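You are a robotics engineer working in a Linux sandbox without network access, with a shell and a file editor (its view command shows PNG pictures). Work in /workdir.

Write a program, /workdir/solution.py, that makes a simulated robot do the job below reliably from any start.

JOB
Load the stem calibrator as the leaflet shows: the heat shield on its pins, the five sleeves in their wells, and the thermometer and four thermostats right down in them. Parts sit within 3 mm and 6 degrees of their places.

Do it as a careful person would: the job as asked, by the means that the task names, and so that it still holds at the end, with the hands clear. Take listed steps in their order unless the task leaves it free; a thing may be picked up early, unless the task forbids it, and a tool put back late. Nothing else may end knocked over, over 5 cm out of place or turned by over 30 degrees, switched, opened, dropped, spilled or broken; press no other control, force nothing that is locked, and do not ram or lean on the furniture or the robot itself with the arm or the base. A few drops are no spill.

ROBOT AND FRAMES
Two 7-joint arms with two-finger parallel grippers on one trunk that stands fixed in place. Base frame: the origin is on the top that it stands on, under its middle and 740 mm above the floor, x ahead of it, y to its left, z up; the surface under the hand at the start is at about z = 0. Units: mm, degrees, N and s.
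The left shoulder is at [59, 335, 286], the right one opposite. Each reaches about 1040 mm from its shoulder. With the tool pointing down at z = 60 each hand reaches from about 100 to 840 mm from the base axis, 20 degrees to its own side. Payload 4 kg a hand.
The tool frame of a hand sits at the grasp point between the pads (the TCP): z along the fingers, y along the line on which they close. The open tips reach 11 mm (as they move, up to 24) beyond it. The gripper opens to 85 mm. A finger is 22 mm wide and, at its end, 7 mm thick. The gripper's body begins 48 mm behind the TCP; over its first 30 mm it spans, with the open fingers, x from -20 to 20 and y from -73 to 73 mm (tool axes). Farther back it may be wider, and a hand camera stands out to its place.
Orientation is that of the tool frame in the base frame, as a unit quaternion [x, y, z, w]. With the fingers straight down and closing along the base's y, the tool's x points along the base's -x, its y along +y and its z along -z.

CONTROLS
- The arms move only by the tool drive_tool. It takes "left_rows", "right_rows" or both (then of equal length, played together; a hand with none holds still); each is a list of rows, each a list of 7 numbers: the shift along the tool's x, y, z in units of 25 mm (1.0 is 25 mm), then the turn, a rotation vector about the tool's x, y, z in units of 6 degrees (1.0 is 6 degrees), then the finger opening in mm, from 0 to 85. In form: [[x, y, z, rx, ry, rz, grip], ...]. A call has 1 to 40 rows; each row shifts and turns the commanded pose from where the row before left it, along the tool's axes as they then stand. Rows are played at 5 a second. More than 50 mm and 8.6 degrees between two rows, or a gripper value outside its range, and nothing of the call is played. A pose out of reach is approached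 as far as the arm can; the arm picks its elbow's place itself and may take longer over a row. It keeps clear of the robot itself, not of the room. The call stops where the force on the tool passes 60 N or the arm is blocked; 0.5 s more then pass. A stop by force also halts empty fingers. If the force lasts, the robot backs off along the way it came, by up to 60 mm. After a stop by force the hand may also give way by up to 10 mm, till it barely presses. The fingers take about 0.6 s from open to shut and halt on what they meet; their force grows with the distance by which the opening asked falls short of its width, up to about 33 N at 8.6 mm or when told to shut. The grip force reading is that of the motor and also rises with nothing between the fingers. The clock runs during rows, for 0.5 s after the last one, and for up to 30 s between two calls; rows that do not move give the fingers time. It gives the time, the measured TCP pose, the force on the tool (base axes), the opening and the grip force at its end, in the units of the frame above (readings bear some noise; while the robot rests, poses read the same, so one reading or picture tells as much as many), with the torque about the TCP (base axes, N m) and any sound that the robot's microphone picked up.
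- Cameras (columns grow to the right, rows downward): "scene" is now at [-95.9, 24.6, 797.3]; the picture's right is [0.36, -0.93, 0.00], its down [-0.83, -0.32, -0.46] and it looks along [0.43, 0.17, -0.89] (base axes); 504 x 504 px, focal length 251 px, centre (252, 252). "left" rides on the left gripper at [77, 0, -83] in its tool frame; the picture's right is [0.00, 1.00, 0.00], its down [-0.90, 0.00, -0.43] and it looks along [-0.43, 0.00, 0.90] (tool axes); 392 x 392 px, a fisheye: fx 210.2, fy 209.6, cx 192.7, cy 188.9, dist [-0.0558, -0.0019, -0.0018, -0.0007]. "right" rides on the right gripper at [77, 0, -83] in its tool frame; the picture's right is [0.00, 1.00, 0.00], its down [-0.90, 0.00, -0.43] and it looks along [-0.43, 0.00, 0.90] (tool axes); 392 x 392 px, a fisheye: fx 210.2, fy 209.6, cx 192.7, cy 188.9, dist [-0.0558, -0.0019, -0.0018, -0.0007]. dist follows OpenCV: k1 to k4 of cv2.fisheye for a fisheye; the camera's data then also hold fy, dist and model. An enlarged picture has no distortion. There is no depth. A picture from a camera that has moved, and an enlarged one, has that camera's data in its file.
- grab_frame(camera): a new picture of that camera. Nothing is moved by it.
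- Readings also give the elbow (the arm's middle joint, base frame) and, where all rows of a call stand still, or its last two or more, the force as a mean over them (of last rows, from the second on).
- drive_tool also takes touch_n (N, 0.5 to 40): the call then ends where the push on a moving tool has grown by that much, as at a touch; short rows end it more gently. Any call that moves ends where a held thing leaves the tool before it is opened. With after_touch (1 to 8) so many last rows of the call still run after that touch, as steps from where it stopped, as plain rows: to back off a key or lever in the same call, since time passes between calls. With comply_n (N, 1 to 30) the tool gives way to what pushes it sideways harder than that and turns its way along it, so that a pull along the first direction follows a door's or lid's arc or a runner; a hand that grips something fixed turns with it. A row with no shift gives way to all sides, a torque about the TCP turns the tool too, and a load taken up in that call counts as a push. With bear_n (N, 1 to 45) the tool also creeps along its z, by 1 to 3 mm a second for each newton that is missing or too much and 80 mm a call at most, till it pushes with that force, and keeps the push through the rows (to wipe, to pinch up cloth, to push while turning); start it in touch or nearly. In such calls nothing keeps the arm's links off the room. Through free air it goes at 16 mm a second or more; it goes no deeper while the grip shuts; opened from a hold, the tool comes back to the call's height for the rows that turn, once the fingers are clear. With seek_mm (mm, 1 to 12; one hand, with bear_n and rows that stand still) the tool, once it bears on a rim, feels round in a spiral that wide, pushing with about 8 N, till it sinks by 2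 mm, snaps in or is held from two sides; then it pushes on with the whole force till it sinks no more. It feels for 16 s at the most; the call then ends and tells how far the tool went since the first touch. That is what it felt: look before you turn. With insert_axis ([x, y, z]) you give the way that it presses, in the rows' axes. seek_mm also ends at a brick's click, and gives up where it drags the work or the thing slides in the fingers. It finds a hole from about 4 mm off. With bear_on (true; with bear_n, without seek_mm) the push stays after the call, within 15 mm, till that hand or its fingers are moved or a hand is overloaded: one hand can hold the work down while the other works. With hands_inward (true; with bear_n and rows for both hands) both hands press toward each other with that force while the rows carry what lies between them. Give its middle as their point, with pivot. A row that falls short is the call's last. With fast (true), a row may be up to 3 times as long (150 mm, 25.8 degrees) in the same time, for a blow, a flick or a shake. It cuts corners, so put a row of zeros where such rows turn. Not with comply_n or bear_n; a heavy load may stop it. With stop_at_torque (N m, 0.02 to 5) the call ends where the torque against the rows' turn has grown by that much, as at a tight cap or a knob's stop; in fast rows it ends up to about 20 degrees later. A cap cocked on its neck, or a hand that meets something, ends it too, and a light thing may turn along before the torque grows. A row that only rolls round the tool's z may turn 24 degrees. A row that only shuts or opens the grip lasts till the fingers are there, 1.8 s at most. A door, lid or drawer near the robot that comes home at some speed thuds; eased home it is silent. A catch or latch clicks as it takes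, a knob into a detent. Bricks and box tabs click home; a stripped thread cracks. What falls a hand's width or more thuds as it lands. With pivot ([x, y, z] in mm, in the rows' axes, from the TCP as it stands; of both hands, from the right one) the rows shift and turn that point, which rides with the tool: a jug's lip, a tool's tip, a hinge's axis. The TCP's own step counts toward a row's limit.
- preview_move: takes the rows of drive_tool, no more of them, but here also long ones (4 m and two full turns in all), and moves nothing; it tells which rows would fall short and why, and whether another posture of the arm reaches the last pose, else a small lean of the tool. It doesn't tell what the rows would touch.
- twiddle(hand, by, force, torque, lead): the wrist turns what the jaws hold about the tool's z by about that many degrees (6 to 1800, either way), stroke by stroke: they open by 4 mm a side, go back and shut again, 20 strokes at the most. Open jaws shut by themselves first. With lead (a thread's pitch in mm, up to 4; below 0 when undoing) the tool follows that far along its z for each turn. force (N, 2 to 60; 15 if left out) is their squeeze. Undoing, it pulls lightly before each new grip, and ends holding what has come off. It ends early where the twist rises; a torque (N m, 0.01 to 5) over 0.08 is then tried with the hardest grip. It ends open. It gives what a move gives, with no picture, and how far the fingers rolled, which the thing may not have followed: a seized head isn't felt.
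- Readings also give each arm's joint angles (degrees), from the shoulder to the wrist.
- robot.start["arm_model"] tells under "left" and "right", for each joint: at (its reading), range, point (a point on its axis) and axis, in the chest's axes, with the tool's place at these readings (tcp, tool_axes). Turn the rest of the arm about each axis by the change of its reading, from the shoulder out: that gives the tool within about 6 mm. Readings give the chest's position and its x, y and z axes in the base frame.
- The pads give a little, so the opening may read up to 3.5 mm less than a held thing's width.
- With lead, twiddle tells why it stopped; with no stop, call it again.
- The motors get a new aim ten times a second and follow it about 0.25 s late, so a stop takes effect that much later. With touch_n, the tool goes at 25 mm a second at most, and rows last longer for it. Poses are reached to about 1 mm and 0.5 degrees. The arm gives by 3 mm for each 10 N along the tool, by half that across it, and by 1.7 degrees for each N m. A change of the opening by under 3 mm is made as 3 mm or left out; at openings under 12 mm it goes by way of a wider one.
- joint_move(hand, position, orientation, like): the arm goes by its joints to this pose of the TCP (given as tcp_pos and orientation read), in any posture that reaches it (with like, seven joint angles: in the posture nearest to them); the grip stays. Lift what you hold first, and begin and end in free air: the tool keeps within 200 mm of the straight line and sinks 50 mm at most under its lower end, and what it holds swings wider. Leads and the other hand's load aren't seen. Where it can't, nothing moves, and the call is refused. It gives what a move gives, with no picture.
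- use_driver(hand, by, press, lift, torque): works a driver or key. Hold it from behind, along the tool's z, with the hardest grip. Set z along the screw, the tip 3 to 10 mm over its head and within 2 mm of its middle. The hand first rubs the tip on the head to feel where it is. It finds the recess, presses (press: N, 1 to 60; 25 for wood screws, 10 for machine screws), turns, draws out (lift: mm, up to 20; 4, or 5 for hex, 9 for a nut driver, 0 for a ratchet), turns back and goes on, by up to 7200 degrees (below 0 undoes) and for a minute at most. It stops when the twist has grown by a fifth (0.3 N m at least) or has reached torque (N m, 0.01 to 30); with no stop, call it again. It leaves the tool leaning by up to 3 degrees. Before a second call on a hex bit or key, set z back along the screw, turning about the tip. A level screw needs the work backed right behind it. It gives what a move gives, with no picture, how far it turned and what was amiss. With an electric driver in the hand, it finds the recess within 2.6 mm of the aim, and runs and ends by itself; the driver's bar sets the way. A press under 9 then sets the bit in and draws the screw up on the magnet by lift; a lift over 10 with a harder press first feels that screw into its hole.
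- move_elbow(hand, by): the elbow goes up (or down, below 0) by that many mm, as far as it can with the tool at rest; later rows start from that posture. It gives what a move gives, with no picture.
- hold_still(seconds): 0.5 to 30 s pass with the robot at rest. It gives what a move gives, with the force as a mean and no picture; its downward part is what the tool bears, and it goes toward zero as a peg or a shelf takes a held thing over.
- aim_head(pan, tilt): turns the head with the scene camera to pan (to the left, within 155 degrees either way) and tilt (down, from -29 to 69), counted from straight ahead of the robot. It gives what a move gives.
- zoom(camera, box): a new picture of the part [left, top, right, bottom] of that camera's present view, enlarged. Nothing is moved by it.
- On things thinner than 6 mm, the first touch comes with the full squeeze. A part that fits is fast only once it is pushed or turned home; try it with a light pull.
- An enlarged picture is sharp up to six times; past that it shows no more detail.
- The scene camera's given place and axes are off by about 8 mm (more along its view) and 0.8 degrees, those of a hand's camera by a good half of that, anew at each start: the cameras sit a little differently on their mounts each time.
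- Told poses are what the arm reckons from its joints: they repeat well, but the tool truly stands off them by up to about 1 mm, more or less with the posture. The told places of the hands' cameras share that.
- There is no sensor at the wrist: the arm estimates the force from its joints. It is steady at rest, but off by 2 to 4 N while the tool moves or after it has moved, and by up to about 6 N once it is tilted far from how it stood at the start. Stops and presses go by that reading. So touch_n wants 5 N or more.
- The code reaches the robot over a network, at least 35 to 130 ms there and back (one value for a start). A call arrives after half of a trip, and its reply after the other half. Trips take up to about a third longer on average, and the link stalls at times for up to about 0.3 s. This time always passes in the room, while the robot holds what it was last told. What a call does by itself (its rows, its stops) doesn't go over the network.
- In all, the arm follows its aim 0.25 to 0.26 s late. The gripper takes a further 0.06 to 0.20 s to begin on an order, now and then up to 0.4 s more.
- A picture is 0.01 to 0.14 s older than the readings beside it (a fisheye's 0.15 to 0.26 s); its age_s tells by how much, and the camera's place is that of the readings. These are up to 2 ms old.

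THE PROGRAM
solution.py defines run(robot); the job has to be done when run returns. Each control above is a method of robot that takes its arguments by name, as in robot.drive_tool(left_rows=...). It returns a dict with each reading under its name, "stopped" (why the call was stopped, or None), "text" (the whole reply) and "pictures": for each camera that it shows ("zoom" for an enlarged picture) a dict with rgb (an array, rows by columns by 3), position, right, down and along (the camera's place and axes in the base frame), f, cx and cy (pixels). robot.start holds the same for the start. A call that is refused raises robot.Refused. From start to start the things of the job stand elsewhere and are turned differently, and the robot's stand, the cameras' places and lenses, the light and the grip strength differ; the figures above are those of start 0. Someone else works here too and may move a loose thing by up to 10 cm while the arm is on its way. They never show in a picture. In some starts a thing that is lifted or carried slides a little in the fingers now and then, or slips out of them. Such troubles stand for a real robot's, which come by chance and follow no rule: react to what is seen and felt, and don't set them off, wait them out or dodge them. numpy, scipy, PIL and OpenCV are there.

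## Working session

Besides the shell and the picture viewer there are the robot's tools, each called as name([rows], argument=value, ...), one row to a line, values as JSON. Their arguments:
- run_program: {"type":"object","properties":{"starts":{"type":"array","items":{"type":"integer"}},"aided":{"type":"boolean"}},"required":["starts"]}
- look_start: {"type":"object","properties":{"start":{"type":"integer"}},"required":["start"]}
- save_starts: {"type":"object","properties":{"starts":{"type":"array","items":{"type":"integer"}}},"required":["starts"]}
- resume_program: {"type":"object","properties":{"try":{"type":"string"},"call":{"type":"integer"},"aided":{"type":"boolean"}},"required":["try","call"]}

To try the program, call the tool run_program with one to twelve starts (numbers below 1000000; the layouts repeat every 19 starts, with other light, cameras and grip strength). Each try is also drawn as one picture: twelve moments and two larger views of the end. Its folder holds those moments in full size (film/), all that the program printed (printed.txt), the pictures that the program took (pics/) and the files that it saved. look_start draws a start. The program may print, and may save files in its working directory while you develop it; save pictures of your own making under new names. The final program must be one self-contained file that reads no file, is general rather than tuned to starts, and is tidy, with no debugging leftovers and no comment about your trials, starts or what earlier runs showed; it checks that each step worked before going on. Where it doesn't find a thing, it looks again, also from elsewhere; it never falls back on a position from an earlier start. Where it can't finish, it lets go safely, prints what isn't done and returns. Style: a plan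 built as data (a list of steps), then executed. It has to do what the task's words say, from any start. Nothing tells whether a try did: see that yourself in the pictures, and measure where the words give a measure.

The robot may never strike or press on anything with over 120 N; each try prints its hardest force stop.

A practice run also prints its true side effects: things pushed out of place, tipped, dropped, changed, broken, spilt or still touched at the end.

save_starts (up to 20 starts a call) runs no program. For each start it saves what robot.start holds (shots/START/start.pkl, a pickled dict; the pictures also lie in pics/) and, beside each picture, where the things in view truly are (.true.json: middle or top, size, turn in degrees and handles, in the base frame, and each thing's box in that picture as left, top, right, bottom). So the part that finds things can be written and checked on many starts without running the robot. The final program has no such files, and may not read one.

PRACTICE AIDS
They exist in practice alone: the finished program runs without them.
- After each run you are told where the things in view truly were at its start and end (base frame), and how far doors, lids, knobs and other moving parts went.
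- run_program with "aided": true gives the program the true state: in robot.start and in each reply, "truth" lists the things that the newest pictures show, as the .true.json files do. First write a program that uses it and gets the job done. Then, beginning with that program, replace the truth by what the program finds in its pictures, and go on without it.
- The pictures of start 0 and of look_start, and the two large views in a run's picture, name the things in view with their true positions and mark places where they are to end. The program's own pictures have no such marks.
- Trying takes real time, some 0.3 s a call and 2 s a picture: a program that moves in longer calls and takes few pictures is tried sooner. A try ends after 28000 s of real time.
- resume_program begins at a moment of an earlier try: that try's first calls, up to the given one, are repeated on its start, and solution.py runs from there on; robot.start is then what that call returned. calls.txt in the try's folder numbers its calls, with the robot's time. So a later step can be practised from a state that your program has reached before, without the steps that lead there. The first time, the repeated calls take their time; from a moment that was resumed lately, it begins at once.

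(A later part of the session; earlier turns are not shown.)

View /tmp/a.png

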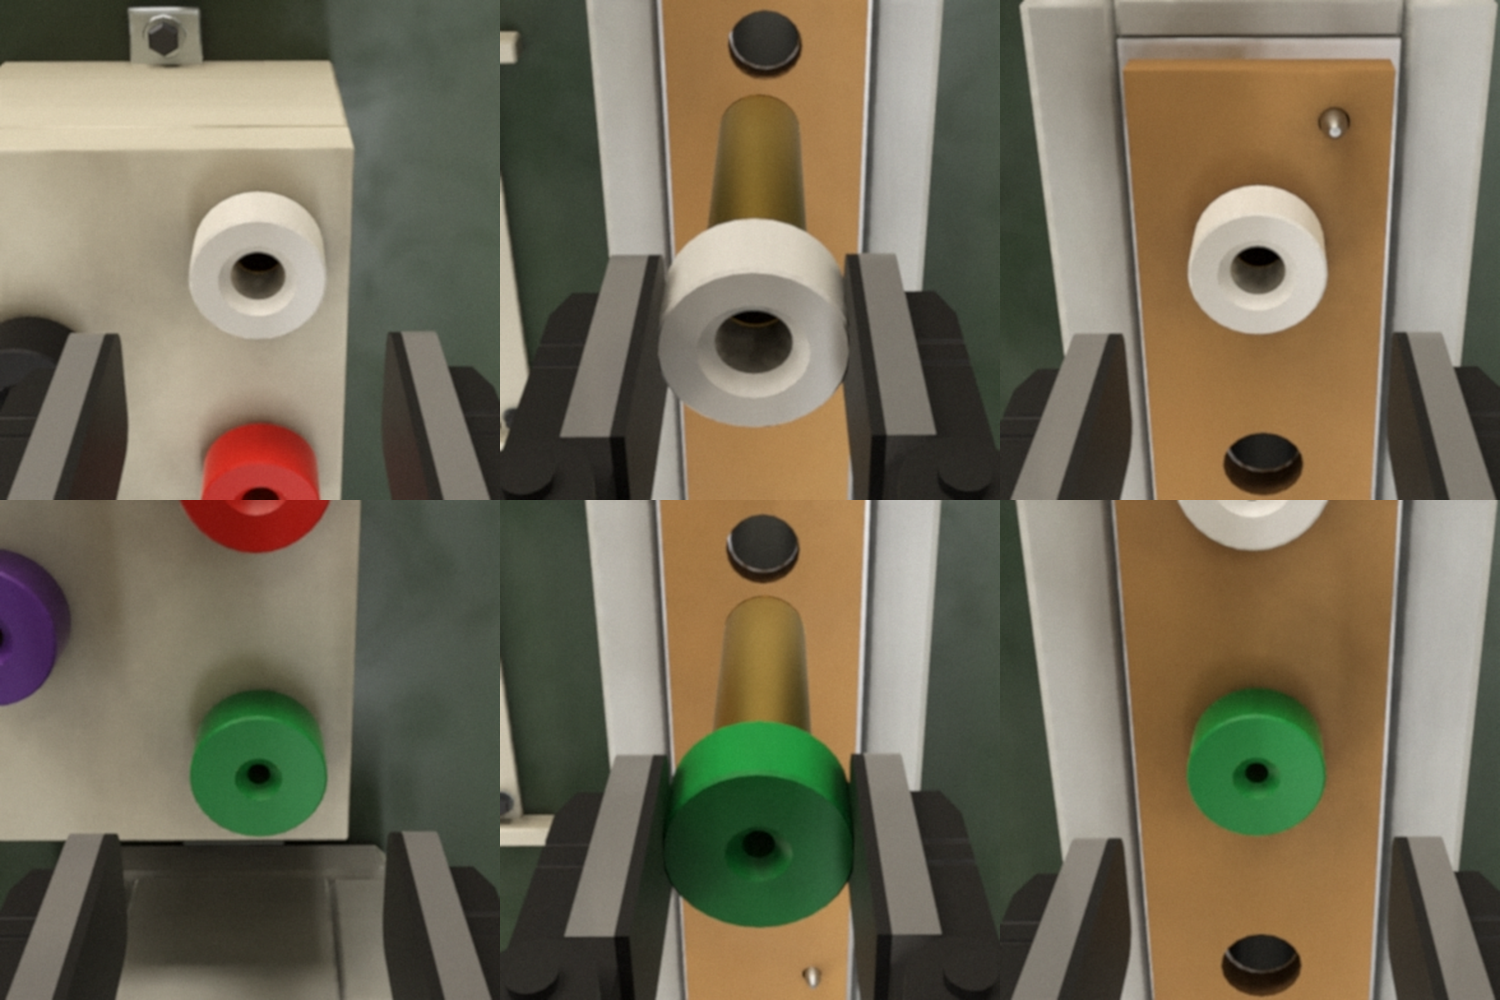

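View /workdir/runs/035_start304/film.png

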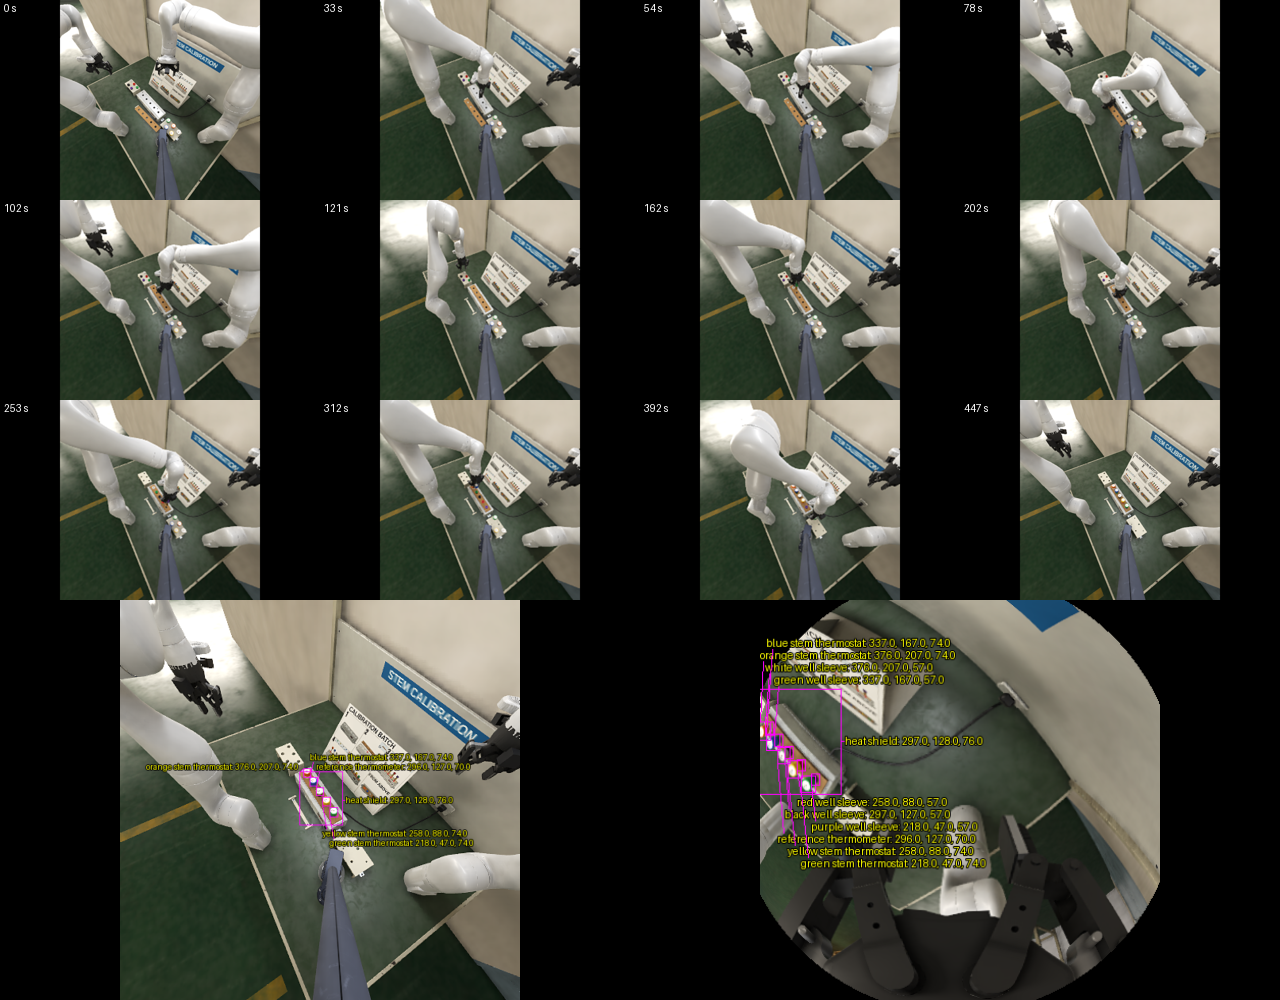

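```bash
cd /workdir && md5sum solution.py solution_final_candidate.py && wc -l solution.py && ls runs | tail -5
```

```text
8c90005d379c0b24785f0c2f646a7174  solution.py
8c90005d379c0b24785f0c2f646a7174  solution_final_candidate.py
1159 solution.py
035_start311
035_start312
035_start313
035_start314
035_start315
```

```bash
cd /workdir && sed -n 1,420p solution.py
```

```text
"""Load the stem calibrator: the heat shield, five sleeves, and an instrument in each sleeve.

The head finds things roughly and the hands' cameras measure them. The right hand fits the
shield, the left one the sleeves and instruments. Each thing is looked at again in the hand,
lowered by feel, and looked at once more in its place.
"""
from collections import namedtuple

import cv2
import numpy as np
from scipy.ndimage import gaussian_filter1d
from scipy.spatial.transform import Rotation

# ---------------------------------------------------------------- the things (mm)

# The calibrator. Its x runs along the wells towards the end that has the outer pin.
TOP = 72.0
BLOCK_HALF = np.array([168.0, 45.0])
WELLS = np.array([112.0, 56.0, 0.0, -56.0, -112.0])
WELL_RADIUS = 8.5
PINS = np.array([[138.0, -14.0, 0.0], [-84.0, -14.0, 0.0]])
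PIN_HEIGHT = 14.0

SHIELD_HALF = np.array([148.0, 25.0])
SHIELD_THICKNESS = 8.0
RACK_TOP = 65.0
NEEDLE = 31.5  # degrees from the calibrator's x to the needle of a cold dial that faces its front

# Sleeves and instruments are a round head on a stem; their origin is the middle of the top face.
# radius, head: the head's radius and height; stem: the stem's radius; rings: radii of the
# circles on the top face; band: where that face shows the colour; racked, seated: its height
# in the rack and in the calibrator; hold: how far above it the TCP is in a grasp.
Part = namedtuple("Part", "name colour well length radius head stem rings band racked seated hold")


def sleeve(name, colour, well, mouth):
    return Part(name, colour, well, 72.0, 13.0, 12.0, 8.0, (13.0, mouth), (8.5, 11.5), 77.0, 92.7, 13.0)


def thermostat(name, colour, well, stem):
    return Part(name, colour, well, 95.0, 16.0, 22.0, stem, (16.0, 13.0, 1.6), (13.8, 15.2), 104.0, 121.3, 6.5)


def thermometer(name, colour, well, stem):
    return Part(name, colour, well, 87.0, 16.0, 14.0, stem, (16.0, 1.6), (13.8, 15.2), 96.0, 113.3, 9.5)


# What goes into which well, as the leaflet shows it.
SLEEVES = [
    sleeve("white sleeve", (200, 194, 182), well=0, mouth=7.3),
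    sleeve("green sleeve", (54, 154, 73), well=1, mouth=4.4),
    sleeve("black sleeve", (60, 56, 52), well=2, mouth=5.0),
    sleeve("red sleeve", (204, 49, 39), well=3, mouth=6.6),
    sleeve("purple sleeve", (116, 69, 144), well=4, mouth=5.6),
]
INSTRUMENTS = [
    thermostat("orange thermostat", (226, 132, 78), well=0, stem=4.5),
    thermostat("blue thermostat", (100, 124, 190), well=1, stem=1.8),
    thermometer("reference thermometer", (150, 150, 150), well=2, stem=2.3),
    thermostat("yellow thermostat", (228, 195, 91), well=3, stem=3.8),
    thermostat("green thermostat", (93, 165, 101), well=4, stem=3.0),
]

# ---------------------------------------------------------------- geometry

UP = np.array([0.0, 0.0, 1.0])


def unit(v):
    return v / np.maximum(np.linalg.norm(v, axis=-1, keepdims=True), 1e-12)


def turn(degrees):
    """Rotation matrix of a rotation vector that is given in degrees."""
    return Rotation.from_rotvec(np.radians(degrees)).as_matrix()


def at_height(p, z):
    return np.array([p[0], p[1], z], float)


def axes(x, z):
    """Right-handed axes with exactly this z and about this x."""
    z = unit(z)
    y = unit(np.cross(z, x))
    return np.column_stack([np.cross(y, z), y, z])


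class Pose:
    """A place p and axes R."""

    def __init__(self, p, R):
        self.p, self.R = np.array(p, float), np.array(R, float)

    def __matmul__(self, other):
        return Pose(self.point(other.p), self.R @ other.R)

    def point(self, local):
        return self.p + np.asarray(local, float) @ self.R.T

    def local(self, point):
        return (np.asarray(point, float) - self.p) @ self.R

    def inverse(self):
        return Pose(-self.p @ self.R, self.R.T)

    def shifted(self, by):
        return Pose(self.p + by, self.R)

    def at_height(self, z):
        return Pose(at_height(self.p, z), self.R)

    def nudged(self, x):
        """Shifted by x[:3] (mm) and turned by x[3:6] (degrees), in its own axes."""
        return self @ Pose(x[:3], turn(x[3:6]))

    def turn_to(self, other):
        return np.degrees(Rotation.from_matrix(self.R.T @ other.R).as_rotvec())


def circle(centre, radius, count=36, start=0.0, stop=360.0):
    """Points and tangents of a circle (or arc) that lies across the z axis."""
    a = np.radians(start + (stop - start) * (np.arange(count) + 0.5) / count)
    out = np.column_stack([np.cos(a), np.sin(a), 0 * a])
    return np.asarray(centre, float) + radius * out, np.cross(UP, out)


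def segment(a, b, count):
    """Points and tangents of a straight edge."""
    a, b = np.array(a, float), np.array(b, float)
    t = (np.arange(count)[:, None] + 0.5) / count
    return a + t * (b - a), np.tile(unit(b - a), (count, 1))


def join(curves):
    return tuple(np.vstack(column) for column in zip(*curves))


# ---------------------------------------------------------------- pictures

class View:
    """A picture with its camera; mount corrects the camera's told pose."""

    def __init__(self, picture, mount):
        self.picture, self.rgb = picture, np.asarray(picture["rgb"], np.float32)
        self.told = Pose(picture["position"], np.column_stack(
            [picture["right"], picture["down"], picture["along"]]))
        self.pose = self.told.nudged(mount)
        self.focal = np.array([picture["f"], picture.get("fy", picture["f"])])
        self.centre = np.array([picture["cx"], picture["cy"]]) - 0.5
        self.dist = picture["dist"] if picture.get("model") == "fisheye" else None

    def remounted(self, mount):
        return View(self.picture, mount)

    def pixels(self, local):
        """Where points, given in the camera's axes, lie in the picture."""
        x, depth = local[..., :2], local[..., 2:]
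        if self.dist is None:
            return x / np.maximum(depth, 1e-3) * self.focal + self.centre
        r = np.linalg.norm(x, axis=-1, keepdims=True) + 1e-9
        t = np.minimum(np.arctan2(r, depth), 1.45)
        t = t * (1 + sum(k * t ** (2 * i + 2) for i, k in enumerate(self.dist)))
        return x / r * t * self.focal + self.centre

    def towards(self, point, height):
        """Where the line of sight to the point has this height."""
        ray = point - self.pose.p
        return self.pose.p + ray * (height - self.pose.p[2]) / ray[2]

    def inside(self, local):
        uv = self.pixels(local)
        return (uv.min(-1) > 1) & (uv.max(-1) < len(self.rgb) - 2)

    def sample(self, local):
        uv = self.pixels(local).astype(np.float32)
        return cv2.remap(self.rgb, uv[..., 0], uv[..., 1], cv2.INTER_LINEAR,
                         borderMode=cv2.BORDER_REPLICATE)

    def colours(self, points):
        return self.sample(self.pose.local(points)[None])[0]

    def pixel_size(self, local):
        return np.median(np.linalg.norm(local, axis=-1)) / self.focal[0]

    def box(self, points):
        """The square of this picture that holds the points, for a zoom."""
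        size = len(self.rgb)
        uv = np.clip(self.pixels(self.pose.local(points)), 0, size)
        low, high = uv.min(0), uv.max(0)
        side = int(np.clip((high - low).max(), size / 6 + 1, 0.75 * size))
        corner = np.clip((low + high - side) / 2, 0, size - side).astype(int)
        return [int(v) for v in (*corner, *(corner + side))]


class Map:
    """A view redrawn as seen from straight above, true to scale at one height."""

    def __init__(self, view, centre, half, step):
        ticks = np.arange(-half, half + step / 2, step)
        x, y = np.meshgrid(ticks, ticks)
        self.points = np.dstack([x, y, 0 * x]) + centre
        local = view.pose.local(self.points)
        self.view, self.step, self.origin = view, step, self.points[0, 0]
        self.rgb, self.seen = view.sample(local), view.inside(local)

    def ring(self, inner, outer):
        """Kernel that averages over a ring, with the bearing of each of its cells."""
        n = int(np.ceil(outer / self.step)) + 1
        y, x = np.mgrid[-n:n + 1, -n:n + 1] * self.step
        r = np.hypot(x, y)
        cover = np.clip(np.minimum(r - inner, outer - r) / self.step + 0.5, 0, 1)
        return (cover / cover.sum()).astype(np.float32), np.arctan2(y, x).astype(np.float32)

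    def ring_mean(self, image, inner, outer):
        return cv2.filter2D(image, -1, self.ring(inner, outer)[0])

    def ring_least(self, image, inner, outer):
        """The lowest of the means over the four quarters of a ring."""
        ring, bearing = self.ring(inner, outer)
        quarters = [ring * (np.cos(bearing - quarter * np.pi / 2) > 0.7) for quarter in range(4)]
        return np.min([cv2.filter2D(image, -1, quarter / quarter.sum()) for quarter in quarters], 0)

    def roundness(self, radius):
        """For each cell, how well the edges round it follow a circle of this radius (0 to 1)."""
        image = cv2.GaussianBlur(np.log(self.rgb + 12), (0, 0), 0.8)
        gy, gx = np.gradient(image, self.step, axis=(0, 1))
        a, b = (gx * gx - gy * gy).sum(-1), (2 * gx * gy).sum(-1)
        scale = np.hypot(a, b) + 0.04 ** 2
        ring, bearing = self.ring(radius - 0.8, radius + 0.8)
        return (cv2.filter2D(a / scale, -1, ring * np.cos(2 * bearing))
                + cv2.filter2D(b / scale, -1, ring * np.sin(2 * bearing))) * self.seen

    def peaks(self, score, apart, count):
        """The highest peaks of a score as (point, height), best first."""
        n = 2 * int(apart / self.step) + 1
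        rows, columns = np.nonzero((score >= cv2.dilate(score, np.ones((n, n), np.uint8))) & (score > 0))
        order = np.argsort(-score[rows, columns])[:count]
        return [(self.points[rows[i], columns[i]], float(score[rows[i], columns[i]])) for i in order]

    def values(self, image, points):
        cells = np.rint((points - self.origin)[..., :2] / self.step).astype(int)
        cells = np.clip(cells, 0, len(image) - 1)
        return image[cells[..., 1], cells[..., 0]]


def light(rgb):
    return (rgb / 255) ** 2.2


def edge_slopes(view, points, tangents, reach):
    """Colour profiles across a curve: offsets, directions, colours and their slopes."""
    step = 0.5 * view.pixel_size(points)
    count = int(reach / step) + 6
    offsets = np.arange(-count, count + 1) * step
    across = unit(np.cross(points, tangents))
    line = points[:, None] + across[:, None] * offsets[None, :, None]
    return offsets, across, view.sample(line), view.inside(line).all(1)


def find_edges(view, points, tangents, reach, feature):
    """Offsets (mm) to the best edge across each point of a curve, and a weight for each.

    With a feature, the edge is where it falls towards the outside of the curve;
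    without one, any change of colour counts.
    """
    offsets, across, colours, seen = edge_slopes(view, points, tangents, reach)

    def slope(values):
        if feature is None:
            return np.linalg.norm(gaussian_filter1d(values, 2, axis=1, order=1), axis=-1)
        return -gaussian_filter1d(feature(values), 2, axis=1, order=1)

    rough, fine = slope(np.log(colours + 20)), slope(light(colours))
    best = (rough * np.exp(-0.5 * (offsets / reach) ** 2) * (np.abs(offsets) <= reach)).argmax(1)
    close = np.abs(np.arange(len(offsets)) - best[:, None]) <= 5
    share = np.maximum(fine, 0) ** 2 * close + 1e-15 * close
    strength = np.maximum(rough[np.arange(len(best)), best], 0)
    weight = seen * strength ** 2 / (strength ** 2 + 0.012 ** 2)
    return (share @ offsets) / share.sum(1), across, weight


def fit_edges(views, model, spread, reaches, feature=None):
    """Fit the parameters x of a model to the edges in the views.

    model(x, view) gives points and tangents in the camera's axes; x starts at zero
    and is expected within spread. Returns x, and for each view how far each point
    lies off its edge (mm; infinite where none is seen).
    """
    spread = np.asarray(spread, float)
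    x = np.zeros(len(spread))
    for reach in reaches:
        planes, weights = [], []
        for view in views:
            points, tangents = model(x, view)
            offset, across, weight = find_edges(view, points, tangents, reach, feature)
            planes.append(unit(np.cross(points + across * offset[:, None], tangents)))
            weights.append(weight)
        planes, weights = np.vstack(planes), np.concatenate(weights)

        def misses(x):
            return (np.vstack([model(x, view)[0] for view in views]) * planes).sum(1)

        miss = misses(x)
        slopes = np.column_stack([(misses(x + 1e-3 * e) - miss) / 1e-3 for e in np.eye(len(x))])
        change = np.zeros(len(x))
        for scale in np.geomspace(reach, max(reach / 8, 0.15), 8):
            w = weights / (1 + ((miss + slopes @ change) / scale) ** 2) ** 2 / 0.5 ** 2
            change = -np.linalg.solve(slopes.T * w @ slopes + np.diag(spread ** -2),
                                      slopes.T @ (w * miss) + x * spread ** -2)
        x = x + change
    return x, np.where(weights > 0.4, np.abs(misses(x)), np.inf).reshape(len(views), -1)


def seen_from(camera, pose, curve):
    """A curve that is fixed to a pose, in the axes of a camera."""
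    relative = camera.inverse() @ pose
    return relative.point(curve[0]), curve[1] @ relative.R.T



# ---------------------------------------------------------------- the robot

OPEN = 85.0
CLEAR = 150.0  # height of the TCP from which an empty hand passes over the calibrator and the racks
HOMES = {"left": ((350.0, 520.0, 390.0), (0.0, 4.0, 35.0, 89.0, -2.0, 87.0, 37.0)),
         "right": ((300.0, -300.0, 400.0), (25.0, -11.0, 14.0, 99.0, 2.0, 92.0, -12.0))}


class Trouble(Exception):
    """A step has not worked."""


def pointing_down(heading):
    """Tool axes with the fingers down and the camera towards the heading."""
    return axes(heading, -UP)


def finger_reach(opening):
    """How far the fingertips stand beyond the TCP."""
    return np.interp(opening, [26, 32, 50, 60, 70, 85], [23.9, 23.4, 20.9, 18.7, 16.2, 10.6])


def mirrored(x, y, z):
    return [(x, y, z), (x, -y, z), (-x, y, z), (-x, -y, z)]


def fingertips(opening):
    return mirrored(11, opening / 2, finger_reach(opening)) + mirrored(11, opening / 2 + 7, finger_reach(opening))


def knuckles(opening):
    return mirrored(20, opening / 2 + 30.5, -31)


class Body:
    """The robot with its latest readings."""

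    def __init__(self, robot):
        self.robot, self.readings = robot, robot.start

    def call(self, control, **arguments):
        try:
            reply = getattr(self.robot, control)(**arguments)
        except self.robot.Refused as refusal:
            raise Trouble(f"{control} was refused: {refusal}") from None
        self.readings = {**self.readings, **reply}
        return reply


class Camera:
    def __init__(self, body, name):
        self.body, self.name, self.mount = body, name, np.zeros(6)

    def look(self):
        return View(self.body.call("grab_frame", camera=self.name)["pictures"][self.name], self.mount)

    def zoom(self, view, points):
        """An enlarged picture of the part of the present view that holds the points."""
        reply = self.body.call("zoom", camera=self.name, box=view.box(points))
        return View(reply["pictures"]["zoom"], self.mount)


class Arm:
    """One arm; aim is the pose that it was last told to take."""

    def __init__(self, body, side):
        self.body, self.side = body, side
        self.camera = Camera(body, side)
        self.aim, self.grip = self.pose, OPEN

    def reading(self, name):
        return self.body.readings[f"{self.side}_{name}"]

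    @property
    def pose(self):
        return Pose(self.reading("tcp_pos"), Rotation.from_quat(self.reading("orientation")).as_matrix())

    def rows(self, goals, step, spin_step=8.0):
        rows, here = [], self.aim
        for goal in goals:
            shift, spin = goal.p - here.p, here.turn_to(goal)
            count = int(np.ceil(max(np.linalg.norm(shift) / step, np.linalg.norm(spin) / spin_step, 1)))
            for i in range(count):
                along = shift @ here.R @ turn(spin * i / count)
                rows.append([float(v) for v in (*along / count / 25, *spin / count / 6, self.grip)])
            here = goal
        return rows

    def drive(self, goals, step=40.0, rest=2, **options):
        """Go through the goals in straight lines. Returns why the arm stopped short, or None."""
        rows = self.rows(goals, step) + [[0.0] * 6 + [float(self.grip)]] * rest
        for first in range(0, len(rows), 40):
            reply = self.body.call("drive_tool", **{f"{self.side}_rows": rows[first:first + 40]}, **options)
            if reply["stopped"]:
                self.aim = self.pose
                return reply["stopped"]
        self.aim = goals[-1] if goals else self.aim
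        return None
```

run_program(starts=[316,317,318,319,320,321,322,323,324,325,326,327])

```text
start 316: the program ran to its end; ended at 496 s after 337 calls; force stops 0; side effects: none; picture: runs/036_start316/film.png
truly, at the start (base frame, mm): heat shield middle [204.0, 213.0, 12.0], turned -150.0 degrees; green well sleeve middle [426.0, 244.0, 41.0], turned -135.0 degrees; white well sleeve middle [506.0, 323.0, 41.0], turned -135.0 degrees; red well sleeve middle [466.0, 284.0, 41.0], turned -135.0 degrees; black well sleeve middle [452.0, 337.0, 41.0], turned -135.0 degrees; purple well sleeve middle [412.0, 298.0, 41.0], turned -135.0 degrees; reference thermometer middle [30.0, -152.0, 53.0], turned -135.0 degrees; orange stem thermostat middle [70.0, -112.0, 57.0], turned -135.0 degrees; yellow stem thermostat middle [16.0, -98.0, 57.0], turned -135.0 degrees; blue stem thermostat middle [56.0, -59.0, 57.0], turned -135.0 degrees; green stem thermostat middle [110.0, -73.0, 57.0], turned -135.0 degrees; calibrator leaflet middle [459.0, -78.0, 133.0], turned -130.0 degrees
truly, at the end (base frame, mm): heat shield middle [262.0, 93.0, 76.0], turned -135.0 degrees; green well sleeve middle [301.0, 132.0, 57.0], turned -135.0 degrees; white well sleeve middle [341.0, 172.0, 57.0], turned -135.0 degrees; red well sleeve middle [222.0, 53.0, 57.0], turned -131.0 degrees; black well sleeve middle [262.0, 92.0, 57.0], turned -135.0 degrees; purple well sleeve middle [182.0, 13.0, 57.0], turned -130.0 degrees; reference thermometer middle [262.0, 92.0, 70.0], turned -136.0 degrees; orange stem thermostat middle [341.0, 172.0, 74.0], turned -136.0 degrees; yellow stem thermostat middle [222.0, 53.0, 74.0], turned -137.0 degrees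; blue stem thermostat middle [301.0, 132.0, 74.0], turned -136.0 degrees; green stem thermostat middle [183.0, 14.0, 74.0], turned -136.0 degrees; calibrator leaflet middle [459.0, -78.0, 133.0], turned -130.0 degrees
will look again: the left arm was stopped: stopped in row 5 (left hand): the held thing left the tool; the commanded pose is now the measured one
will look again: the left arm was stopped: stopped in row 5 (left hand): the held thing left the tool; the commanded pose is now the measured one
The calibrator is loaded.

start 317: the program ran to its end; ended at 421 s after 299 calls; force stops 0; side effects: none; picture: runs/036_start317/film.png
truly, at the start (base frame, mm): heat shield middle [147.0, 152.0, 14.0], turned -127.0 degrees; green well sleeve middle [426.0, 244.0, 41.0], turned -135.0 degrees; white well sleeve middle [506.0, 323.0, 41.0], turned -135.0 degrees; red well sleeve middle [466.0, 284.0, 41.0], turned -135.0 degrees; black well sleeve middle [452.0, 337.0, 41.0], turned -135.0 degrees; purple well sleeve middle [412.0, 298.0, 41.0], turned -135.0 degrees; reference thermometer middle [30.0, -152.0, 53.0], turned -135.0 degrees; orange stem thermostat middle [70.0, -112.0, 57.0], turned -135.0 degrees; yellow stem thermostat middle [16.0, -98.0, 57.0], turned -135.0 degrees; blue stem thermostat middle [56.0, -59.0, 57.0], turned -135.0 degrees; green stem thermostat middle [110.0, -73.0, 57.0], turned -135.0 degrees; calibrator leaflet middle [491.0, 25.0, 133.0], turned -125.0 degrees
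truly, at the end (base frame, mm): heat shield middle [261.0, 92.0, 76.0], turned -135.0 degrees; green well sleeve middle [302.0, 132.0, 57.0], turned -135.0 degrees; white well sleeve middle [341.0, 171.0, 57.0], turned -135.0 degrees; red well sleeve middle [222.0, 53.0, 57.0], turned -135.0 degrees; black well sleeve middle [262.0, 92.0, 57.0], turned -135.0 degrees; purple well sleeve middle [182.0, 13.0, 57.0], turned -136.0 degrees; reference thermometer middle [262.0, 92.0, 70.0], turned -136.0 degrees; orange stem thermostat middle [341.0, 171.0, 74.0], turned -135.0 degrees; yellow stem thermostat middle [222.0, 53.0, 74.0], turned -135.0 degrees; blue stem thermostat middle [302.0, 132.0, 74.0], turned -136.0 degrees; green stem thermostat middle [182.0, 13.0, 74.0], turned -135.0 degrees
The calibrator is loaded.

start 318: the program ran to its end; ended at 456 s after 323 calls; force stops 0; side effects: none; picture: runs/036_start318/film.png
truly, at the start (base frame, mm): heat shield middle [202.0, 218.0, 12.0], turned -157.0 degrees; green well sleeve middle [426.0, 244.0, 41.0], turned -135.0 degrees; white well sleeve middle [506.0, 323.0, 41.0], turned -135.0 degrees; red well sleeve middle [466.0, 284.0, 41.0], turned -135.0 degrees; black well sleeve middle [452.0, 337.0, 41.0], turned -135.0 degrees; purple well sleeve middle [412.0, 298.0, 41.0], turned -135.0 degrees; reference thermometer middle [30.0, -152.0, 53.0], turned -135.0 degrees; orange stem thermostat middle [70.0, -112.0, 57.0], turned -135.0 degrees; yellow stem thermostat middle [16.0, -98.0, 57.0], turned -135.0 degrees; blue stem thermostat middle [56.0, -59.0, 57.0], turned -135.0 degrees; green stem thermostat middle [110.0, -73.0, 57.0], turned -135.0 degrees;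 calibrator leaflet middle [429.0, -81.0, 133.0], turned -123.0 degrees
truly, at the end (base frame, mm): heat shield middle [262.0, 92.0, 76.0], turned -135.0 degrees; green well sleeve middle [301.0, 132.0, 57.0], turned -135.0 degrees; white well sleeve middle [341.0, 172.0, 57.0], turned -134.0 degrees; red well sleeve middle [222.0, 53.0, 57.0], turned -136.0 degrees; black well sleeve middle [261.0, 92.0, 57.0], turned -135.0 degrees; purple well sleeve middle [182.0, 13.0, 57.0], turned -138.0 degrees; reference thermometer middle [261.0, 91.0, 70.0], turned -134.0 degrees; orange stem thermostat middle [341.0, 172.0, 74.0], turned -136.0 degrees; yellow stem thermostat middle [222.0, 53.0, 74.0], turned -135.0 degrees; blue stem thermostat middle [301.0, 132.0, 74.0], turned -136.0 degrees; green stem thermostat middle [182.0, 13.0, 74.0], turned -136.0 degrees; calibrator leaflet middle [429.0, -81.0, 133.0], turned -123.0 degrees
will look again: the left arm was stopped: stopped in row 5 (left hand): the held thing left the tool; the commanded pose is now the measured one
The calibrator is loaded.

start 319: the program ran to its end; ended at 437 s after 307 calls; force stops 0; side effects: none; picture: runs/036_start319/film.png
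truly, at the start (base frame, mm): heat shield middle [186.0, 164.0, 14.0], turned -130.0 degrees; green well sleeve middle [426.0, 244.0, 41.0], turned -135.0 degrees; white well sleeve middle [506.0, 323.0, 41.0], turned -135.0 degrees; red well sleeve middle [466.0, 284.0, 41.0], turned -135.0 degrees; black well sleeve middle [452.0, 337.0, 41.0], turned -135.0 degrees; purple well sleeve middle [412.0, 298.0, 41.0], turned -135.0 degrees; reference thermometer middle [30.0, -152.0, 53.0], turned -135.0 degrees; orange stem thermostat middle [70.0, -112.0, 57.0], turned -135.0 degrees; yellow stem thermostat middle [16.0, -98.0, 57.0], turned -135.0 degrees; blue stem thermostat middle [56.0, -59.0, 57.0], turned -135.0 degrees; green stem thermostat middle [110.0, -73.0, 57.0], turned -135.0 degrees; calibrator leaflet middle [510.0, -71.0, 133.0], turned -137.0 degrees
truly, at the end (base frame, mm): heat shield middle [262.0, 92.0, 76.0], turned -135.0 degrees; green well sleeve middle [301.0, 131.0, 57.0], turned -135.0 degrees; white well sleeve middle [341.0, 172.0, 57.0], turned -132.0 degrees; red well sleeve middle [223.0, 52.0, 57.0], turned -132.0 degrees; black well sleeve middle [262.0, 92.0, 57.0], turned -134.0 degrees; purple well sleeve middle [183.0, 13.0, 57.0], turned -135.0 degrees; reference thermometer middle [262.0, 92.0, 70.0], turned -132.0 degrees; orange stem thermostat middle [341.0, 172.0, 74.0], turned -135.0 degrees; yellow stem thermostat middle [223.0, 53.0, 74.0], turned -135.0 degrees; blue stem thermostat middle [301.0, 132.0, 74.0], turned -135.0 degrees; green stem thermostat middle [183.0, 13.0, 74.0], turned -136.0 degrees; calibrator leaflet middle [510.0, -71.0, 133.0], turned -137.0 degrees
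The calibrator is loaded.

start 320: the program ran to its end; ended at 508 s after 341 calls; force stops 0; side effects: none; picture: runs/036_start320/film.png
truly, at the start (base frame, mm): heat shield middle [203.0, 211.0, 12.0], turned -149.0 degrees; green well sleeve middle [426.0, 244.0, 41.0], turned -135.0 degrees; white well sleeve middle [506.0, 323.0, 41.0], turned -135.0 degrees; red well sleeve middle [466.0, 284.0, 41.0], turned -135.0 degrees; black well sleeve middle [452.0, 337.0, 41.0], turned -135.0 degrees; purple well sleeve middle [412.0, 298.0, 41.0], turned -135.0 degrees; reference thermometer middle [30.0, -152.0, 53.0], turned -135.0 degrees; orange stem thermostat middle [70.0, -112.0, 57.0], turned -135.0 degrees; yellow stem thermostat middle [16.0, -98.0, 57.0], turned -135.0 degrees; blue stem thermostat middle [56.0, -59.0, 57.0], turned -135.0 degrees; green stem thermostat middle [110.0, -73.0, 57.0], turned -135.0 degrees; calibrator leaflet middle [466.0, -93.0, 133.0], turned -126.0 degrees
truly, at the end (base frame, mm): heat shield middle [262.0, 93.0, 76.0], turned -135.0 degrees; green well sleeve middle [301.0, 132.0, 57.0], turned -145.0 degrees; white well sleeve middle [341.0, 171.0, 57.0], turned -137.0 degrees; red well sleeve middle [223.0, 52.0, 57.0], turned -133.0 degrees; black well sleeve middle [262.0, 92.0, 57.0], turned -134.0 degrees; purple well sleeve middle [182.0, 13.0, 57.0], turned -136.0 degrees; reference thermometer middle [262.0, 92.0, 70.0], turned -132.0 degrees; orange stem thermostat middle [341.0, 171.0, 74.0], turned -135.0 degrees; yellow stem thermostat middle [223.0, 52.0, 74.0], turned -136.0 degrees; blue stem thermostat middle [302.0, 132.0, 74.0], turned -138.0 degrees; green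 stem thermostat middle [182.0, 13.0, 74.0], turned -135.0 degrees; calibrator leaflet middle [466.0, -93.0, 133.0], turned -126.0 degrees
will look again: the left arm was stopped: stopped in row 5 (left hand): the held thing left the tool; the commanded pose is now the measured one
will look again: the left arm was stopped: stopped in row 5 (left hand): the held thing left the tool; the commanded pose is now the measured one
The calibrator is loaded.

start 321: the program ran to its end; ended at 438 s after 317 calls; force stops 0; side effects: none; picture: runs/036_start321/film.png
truly, at the start (base frame, mm): heat shield middle [232.0, 222.0, 14.0], turned -142.0 degrees; green well sleeve middle [426.0, 244.0, 41.0], turned -135.0 degrees; white well sleeve middle [506.0, 323.0, 41.0], turned -135.0 degrees; red well sleeve middle [466.0, 284.0, 41.0], turned -135.0 degrees; black well sleeve middle [452.0, 337.0, 41.0], turned -135.0 degrees; purple well sleeve middle [412.0, 298.0, 41.0], turned -135.0 degrees; reference thermometer middle [30.0, -152.0, 53.0], turned -135.0 degrees; orange stem thermostat middle [70.0, -112.0, 57.0], turned -135.0 degrees; yellow stem thermostat middle [16.0, -98.0, 57.0], turned -135.0 degrees; blue stem thermostat middle [56.0, -59.0, 57.0], turned -135.0 degrees; green stem thermostat middle [110.0, -73.0, 57.0], turned -135.0 degrees; calibrator leaflet middle [531.0, 3.0, 133.0], turned -128.0 degrees
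truly, at the end (base frame, mm): heat shield middle [262.0, 92.0, 76.0], turned -135.0 degrees; green well sleeve middle [301.0, 131.0, 57.0], turned -135.0 degrees; white well sleeve middle [341.0, 171.0, 57.0], turned -135.0 degrees; red well sleeve middle [222.0, 53.0, 57.0], turned -134.0 degrees; black well sleeve middle [261.0, 92.0, 57.0], turned -134.0 degrees; purple well sleeve middle [182.0, 13.0, 57.0], turned -135.0 degrees; reference thermometer middle [261.0, 92.0, 70.0], turned -132.0 degrees; orange stem thermostat middle [341.0, 171.0, 74.0], turned -135.0 degrees; yellow stem thermostat middle [223.0, 53.0, 74.0], turned -134.0 degrees; blue stem thermostat middle [301.0, 131.0, 74.0], turned -136.0 degrees; green stem thermostat middle [182.0, 14.0, 74.0], turned -136.0 degrees
The calibrator is loaded.

start 322: the program ran to its end; ended at 461 s after 311 calls; force stops 0; side effects: none; picture: runs/036_start322/film.png
truly, at the start (base frame, mm): heat shield middle [159.0, 197.0, 10.0], turned -154.0 degrees; green well sleeve middle [426.0, 244.0, 41.0], turned -135.0 degrees; white well sleeve middle [506.0, 323.0, 41.0], turned -135.0 degrees; red well sleeve middle [466.0, 284.0, 41.0], turned -135.0 degrees; black well sleeve middle [452.0, 337.0, 41.0], turned -135.0 degrees; purple well sleeve middle [412.0, 298.0, 41.0], turned -135.0 degrees; reference thermometer middle [30.0, -152.0, 53.0], turned -135.0 degrees; orange stem thermostat middle [70.0, -112.0, 57.0], turned -135.0 degrees; yellow stem thermostat middle [16.0, -98.0, 57.0], turned -135.0 degrees; blue stem thermostat middle [56.0, -59.0, 57.0], turned -135.0 degrees; green stem thermostat middle [110.0, -73.0, 57.0], turned -135.0 degrees;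 calibrator leaflet middle [511.0, -30.0, 133.0], turned -119.0 degrees
truly, at the end (base frame, mm): heat shield middle [262.0, 92.0, 76.0], turned -135.0 degrees; green well sleeve middle [301.0, 132.0, 57.0], turned -121.0 degrees; white well sleeve middle [341.0, 171.0, 57.0], turned -134.0 degrees; red well sleeve middle [222.0, 53.0, 57.0], turned -136.0 degrees; black well sleeve middle [261.0, 92.0, 57.0], turned -135.0 degrees; purple well sleeve middle [182.0, 13.0, 57.0], turned -128.0 degrees; reference thermometer middle [261.0, 92.0, 70.0], turned -135.0 degrees; orange stem thermostat middle [341.0, 171.0, 74.0], turned -135.0 degrees; yellow stem thermostat middle [222.0, 53.0, 74.0], turned -136.0 degrees; blue stem thermostat middle [301.0, 132.0, 74.0], turned -135.0 degrees; green stem thermostat middle [183.0, 14.0, 74.0], turned -136.0 degrees
will look again: the green sleeve has slipped out of the left hand
The calibrator is loaded.

start 323: the program ran to its end; ended at 449 s after 322 calls; force stops 0; side effects: none; picture: runs/036_start323/film.png
truly, at the start (base frame, mm): heat shield middle [179.0, 147.0, 14.0], turned -131.0 degrees; green well sleeve middle [462.0, 279.0, 41.0], turned -135.0 degrees; white well sleeve middle [541.0, 359.0, 41.0], turned -135.0 degrees; red well sleeve middle [501.0, 319.0, 41.0], turned -135.0 degrees; black well sleeve middle [487.0, 373.0, 41.0], turned -135.0 degrees; purple well sleeve middle [448.0, 333.0, 41.0], turned -135.0 degrees; reference thermometer middle [66.0, -117.0, 53.0], turned -135.0 degrees; orange stem thermostat middle [105.0, -77.0, 57.0], turned -135.0 degrees; yellow stem thermostat middle [52.0, -63.0, 57.0], turned -135.0 degrees; blue stem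 thermostat middle [91.0, -23.0, 57.0], turned -135.0 degrees; green stem thermostat middle [145.0, -37.0, 57.0], turned -135.0 degrees; calibrator leaflet middle [504.0, -33.0, 133.0], turned -131.0 degrees
truly, at the end (base frame, mm): heat shield middle [297.0, 128.0, 76.0], turned -135.0 degrees; green well sleeve middle [336.0, 167.0, 57.0], turned -137.0 degrees; white well sleeve middle [376.0, 207.0, 57.0], turned -133.0 degrees; red well sleeve middle [258.0, 88.0, 57.0], turned -133.0 degrees; black well sleeve middle [297.0, 128.0, 57.0], turned -134.0 degrees; purple well sleeve middle [218.0, 49.0, 57.0], turned -136.0 degrees; reference thermometer middle [297.0, 128.0, 70.0], turned -134.0 degrees; orange stem thermostat middle [376.0, 207.0, 74.0], turned -136.0 degrees; yellow stem thermostat middle [258.0, 88.0, 74.0], turned -136.0 degrees; blue stem thermostat middle [336.0, 167.0, 74.0], turned -136.0 degrees; green stem thermostat middle [218.0, 49.0, 74.0], turned -136.0 degrees
The calibrator is loaded.

start 324: the program ran to its end; ended at 441 s after 322 calls; force stops 0; side effects: none; picture: runs/036_start324/film.png
truly, at the start (base frame, mm): heat shield middle [158.0, 147.0, 14.0], turned -133.0 degrees; green well sleeve middle [426.0, 244.0, 41.0], turned -135.0 degrees; white well sleeve middle [506.0, 323.0, 41.0], turned -135.0 degrees; red well sleeve middle [466.0, 284.0, 41.0], turned -135.0 degrees; black well sleeve middle [452.0, 337.0, 41.0], turned -135.0 degrees; purple well sleeve middle [412.0, 298.0, 41.0], turned -135.0 degrees; reference thermometer middle [30.0, -152.0, 53.0], turned -135.0 degrees; orange stem thermostat middle [70.0, -112.0, 57.0], turned -135.0 degrees; yellow stem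 thermostat middle [16.0, -98.0, 57.0], turned -135.0 degrees; blue stem thermostat middle [56.0, -59.0, 57.0], turned -135.0 degrees; green stem thermostat middle [110.0, -73.0, 57.0], turned -135.0 degrees; calibrator leaflet middle [423.0, -88.0, 133.0], turned -118.0 degrees
truly, at the end (base frame, mm): heat shield middle [262.0, 92.0, 76.0], turned -135.0 degrees; green well sleeve middle [302.0, 132.0, 57.0], turned -135.0 degrees; white well sleeve middle [341.0, 171.0, 57.0], turned -134.0 degrees; red well sleeve middle [222.0, 53.0, 57.0], turned -134.0 degrees; black well sleeve middle [262.0, 93.0, 57.0], turned -135.0 degrees; purple well sleeve middle [183.0, 13.0, 57.0], turned -135.0 degrees; reference thermometer middle [262.0, 93.0, 70.0], turned -134.0 degrees; orange stem thermostat middle [341.0, 171.0, 74.0], turned -134.0 degrees; yellow stem thermostat middle [222.0, 53.0, 74.0], turned -135.0 degrees; blue stem thermostat middle [302.0, 132.0, 74.0], turned -136.0 degrees; green stem thermostat middle [183.0, 13.0, 74.0], turned -136.0 degrees; calibrator leaflet middle [423.0, -88.0, 133.0], turned -118.0 degrees
The calibrator is loaded.

start 325: the program ran to its end; ended at 437 s after 311 calls; force stops 0; side effects: none; picture: runs/036_start325/film.png
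truly, at the start (base frame, mm): heat shield middle [186.0, 218.0, 11.0], turned -147.0 degrees; green well sleeve middle [426.0, 244.0, 41.0], turned -135.0 degrees; white well sleeve middle [506.0, 323.0, 41.0], turned -135.0 degrees; red well sleeve middle [466.0, 284.0, 41.0], turned -135.0 degrees; black well sleeve middle [452.0, 337.0, 41.0], turned -135.0 degrees; purple well sleeve middle [412.0, 298.0, 41.0], turned -135.0 degrees; reference thermometer middle [30.0, -152.0, 53.0], turned -135.0 degrees; orange stem thermostat middle [70.0, -112.0, 57.0], turned -135.0 degrees; yellow stem thermostat middle [16.0, -98.0, 57.0], turned -135.0 degrees; blue stem thermostat middle [56.0, -59.0, 57.0], turned -135.0 degrees; green stem thermostat middle [110.0, -73.0, 57.0], turned -135.0 degrees; calibrator leaflet middle [519.0, 5.0, 133.0], turned -127.0 degrees
truly, at the end (base frame, mm): heat shield middle [261.0, 92.0, 76.0], turned -135.0 degrees; green well sleeve middle [302.0, 132.0, 57.0], turned -157.0 degrees; white well sleeve middle [341.0, 172.0, 57.0], turned -136.0 degrees; red well sleeve middle [222.0, 53.0, 57.0], turned -136.0 degrees; black well sleeve middle [261.0, 92.0, 57.0], turned -134.0 degrees; purple well sleeve middle [182.0, 13.0, 57.0], turned -136.0 degrees; reference thermometer middle [261.0, 92.0, 70.0], turned -136.0 degrees; orange stem thermostat middle [341.0, 172.0, 74.0], turned -136.0 degrees; yellow stem thermostat middle [222.0, 53.0, 74.0], turned -136.0 degrees; blue stem thermostat middle [302.0, 132.0, 74.0], turned -135.0 degrees; green stem thermostat middle [183.0, 14.0, 74.0], turned -135.0 degrees
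The calibrator is loaded.

start 326: the program ran to its end; ended at 534 s after 349 calls; force stops 0; side effects: none; picture: runs/036_start326/film.png
truly, at the start (base frame, mm): heat shield middle [140.0, 165.0, 11.0], turned -117.0 degrees; green well sleeve middle [426.0, 244.0, 41.0], turned -135.0 degrees; white well sleeve middle [506.0, 323.0, 41.0], turned -135.0 degrees; red well sleeve middle [466.0, 284.0, 41.0], turned -135.0 degrees; black well sleeve middle [452.0, 337.0, 41.0], turned -135.0 degrees; purple well sleeve middle [412.0, 298.0, 41.0], turned -135.0 degrees; reference thermometer middle [30.0, -152.0, 53.0], turned -135.0 degrees; orange stem thermostat middle [70.0, -112.0, 57.0], turned -135.0 degrees; yellow stem thermostat middle [16.0, -98.0, 57.0], turned -135.0 degrees; blue stem thermostat middle [56.0, -59.0, 57.0], turned -135.0 degrees; green stem thermostat middle [110.0, -73.0, 57.0], turned -135.0 degrees; calibrator leaflet middle [487.0, -25.0, 133.0], turned -154.0 degrees
truly, at the end (base frame, mm): heat shield middle [261.0, 92.0, 76.0], turned -135.0 degrees; green well sleeve middle [301.0, 132.0, 57.0], turned -136.0 degrees; white well sleeve middle [341.0, 172.0, 57.0], turned -124.0 degrees; red well sleeve middle [222.0, 53.0, 57.0], turned -133.0 degrees; black well sleeve middle [261.0, 92.0, 57.0], turned -124.0 degrees; purple well sleeve middle [182.0, 13.0, 57.0], turned -134.0 degrees; reference thermometer middle [261.0, 92.0, 70.0], turned -133.0 degrees; orange stem thermostat middle [341.0, 172.0, 74.0], turned -135.0 degrees; yellow stem thermostat middle [222.0, 53.0, 74.0], turned -136.0 degrees; blue stem thermostat middle [301.0, 132.0, 74.0], turned -135.0 degrees; green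 stem thermostat middle [182.0, 13.0, 74.0], turned -135.0 degrees
will look again: the left arm was stopped: stopped in row 5 (left hand): the held thing left the tool; the commanded pose is now the measured one
will look again: the left arm was stopped: stopped in row 4 (left hand): the held thing left the tool; the commanded pose is now the measured one
The calibrator is loaded.

start 327: the program ran to its end; ended at 495 s after 329 calls; force stops 0; side effects: none; picture: runs/036_start327/film.png
truly, at the start (base frame, mm): heat shield middle [137.0, 167.0, 10.0], turned -137.0 degrees; green well sleeve middle [426.0, 244.0, 41.0], turned -135.0 degrees; white well sleeve middle [506.0, 323.0, 41.0], turned -135.0 degrees; red well sleeve middle [466.0, 284.0, 41.0], turned -135.0 degrees; black well sleeve middle [452.0, 337.0, 41.0], turned -135.0 degrees; purple well sleeve middle [412.0, 298.0, 41.0], turned -135.0 degrees; reference thermometer middle [30.0, -152.0, 53.0], turned -135.0 degrees; orange stem thermostat middle [70.0, -112.0, 57.0], turned -135.0 degrees; yellow stem thermostat middle [16.0, -98.0, 57.0], turned -135.0 degrees; blue stem thermostat middle [56.0, -59.0, 57.0], turned -135.0 degrees; green stem thermostat middle [110.0, -73.0, 57.0], turned -135.0 degrees; calibrator leaflet middle [438.0, -132.0, 133.0], turned -150.0 degrees
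truly, at the end (base frame, mm): heat shield middle [262.0, 92.0, 76.0], turned -135.0 degrees; green well sleeve middle [301.0, 132.0, 57.0], turned -135.0 degrees; white well sleeve middle [341.0, 171.0, 57.0], turned -126.0 degrees; red well sleeve middle [222.0, 53.0, 57.0], turned -135.0 degrees; black well sleeve middle [262.0, 92.0, 57.0], turned -135.0 degrees; purple well sleeve middle [182.0, 13.0, 57.0], turned -135.0 degrees; reference thermometer middle [262.0, 92.0, 70.0], turned -135.0 degrees; orange stem thermostat middle [342.0, 171.0, 74.0], turned -135.0 degrees; yellow stem thermostat middle [222.0, 53.0, 74.0], turned -135.0 degrees; blue stem thermostat middle [301.0, 131.0, 74.0], turned -135.0 degrees; green stem thermostat middle [182.0, 14.0, 74.0], turned -136.0 degrees; calibrator leaflet middle [438.0, -132.0, 133.0], turned -150.0 degrees
will look again: the left arm was stopped: stopped in row 6 (left hand): the held thing left the tool; the commanded pose is now the measured one
The calibrator is loaded.
```

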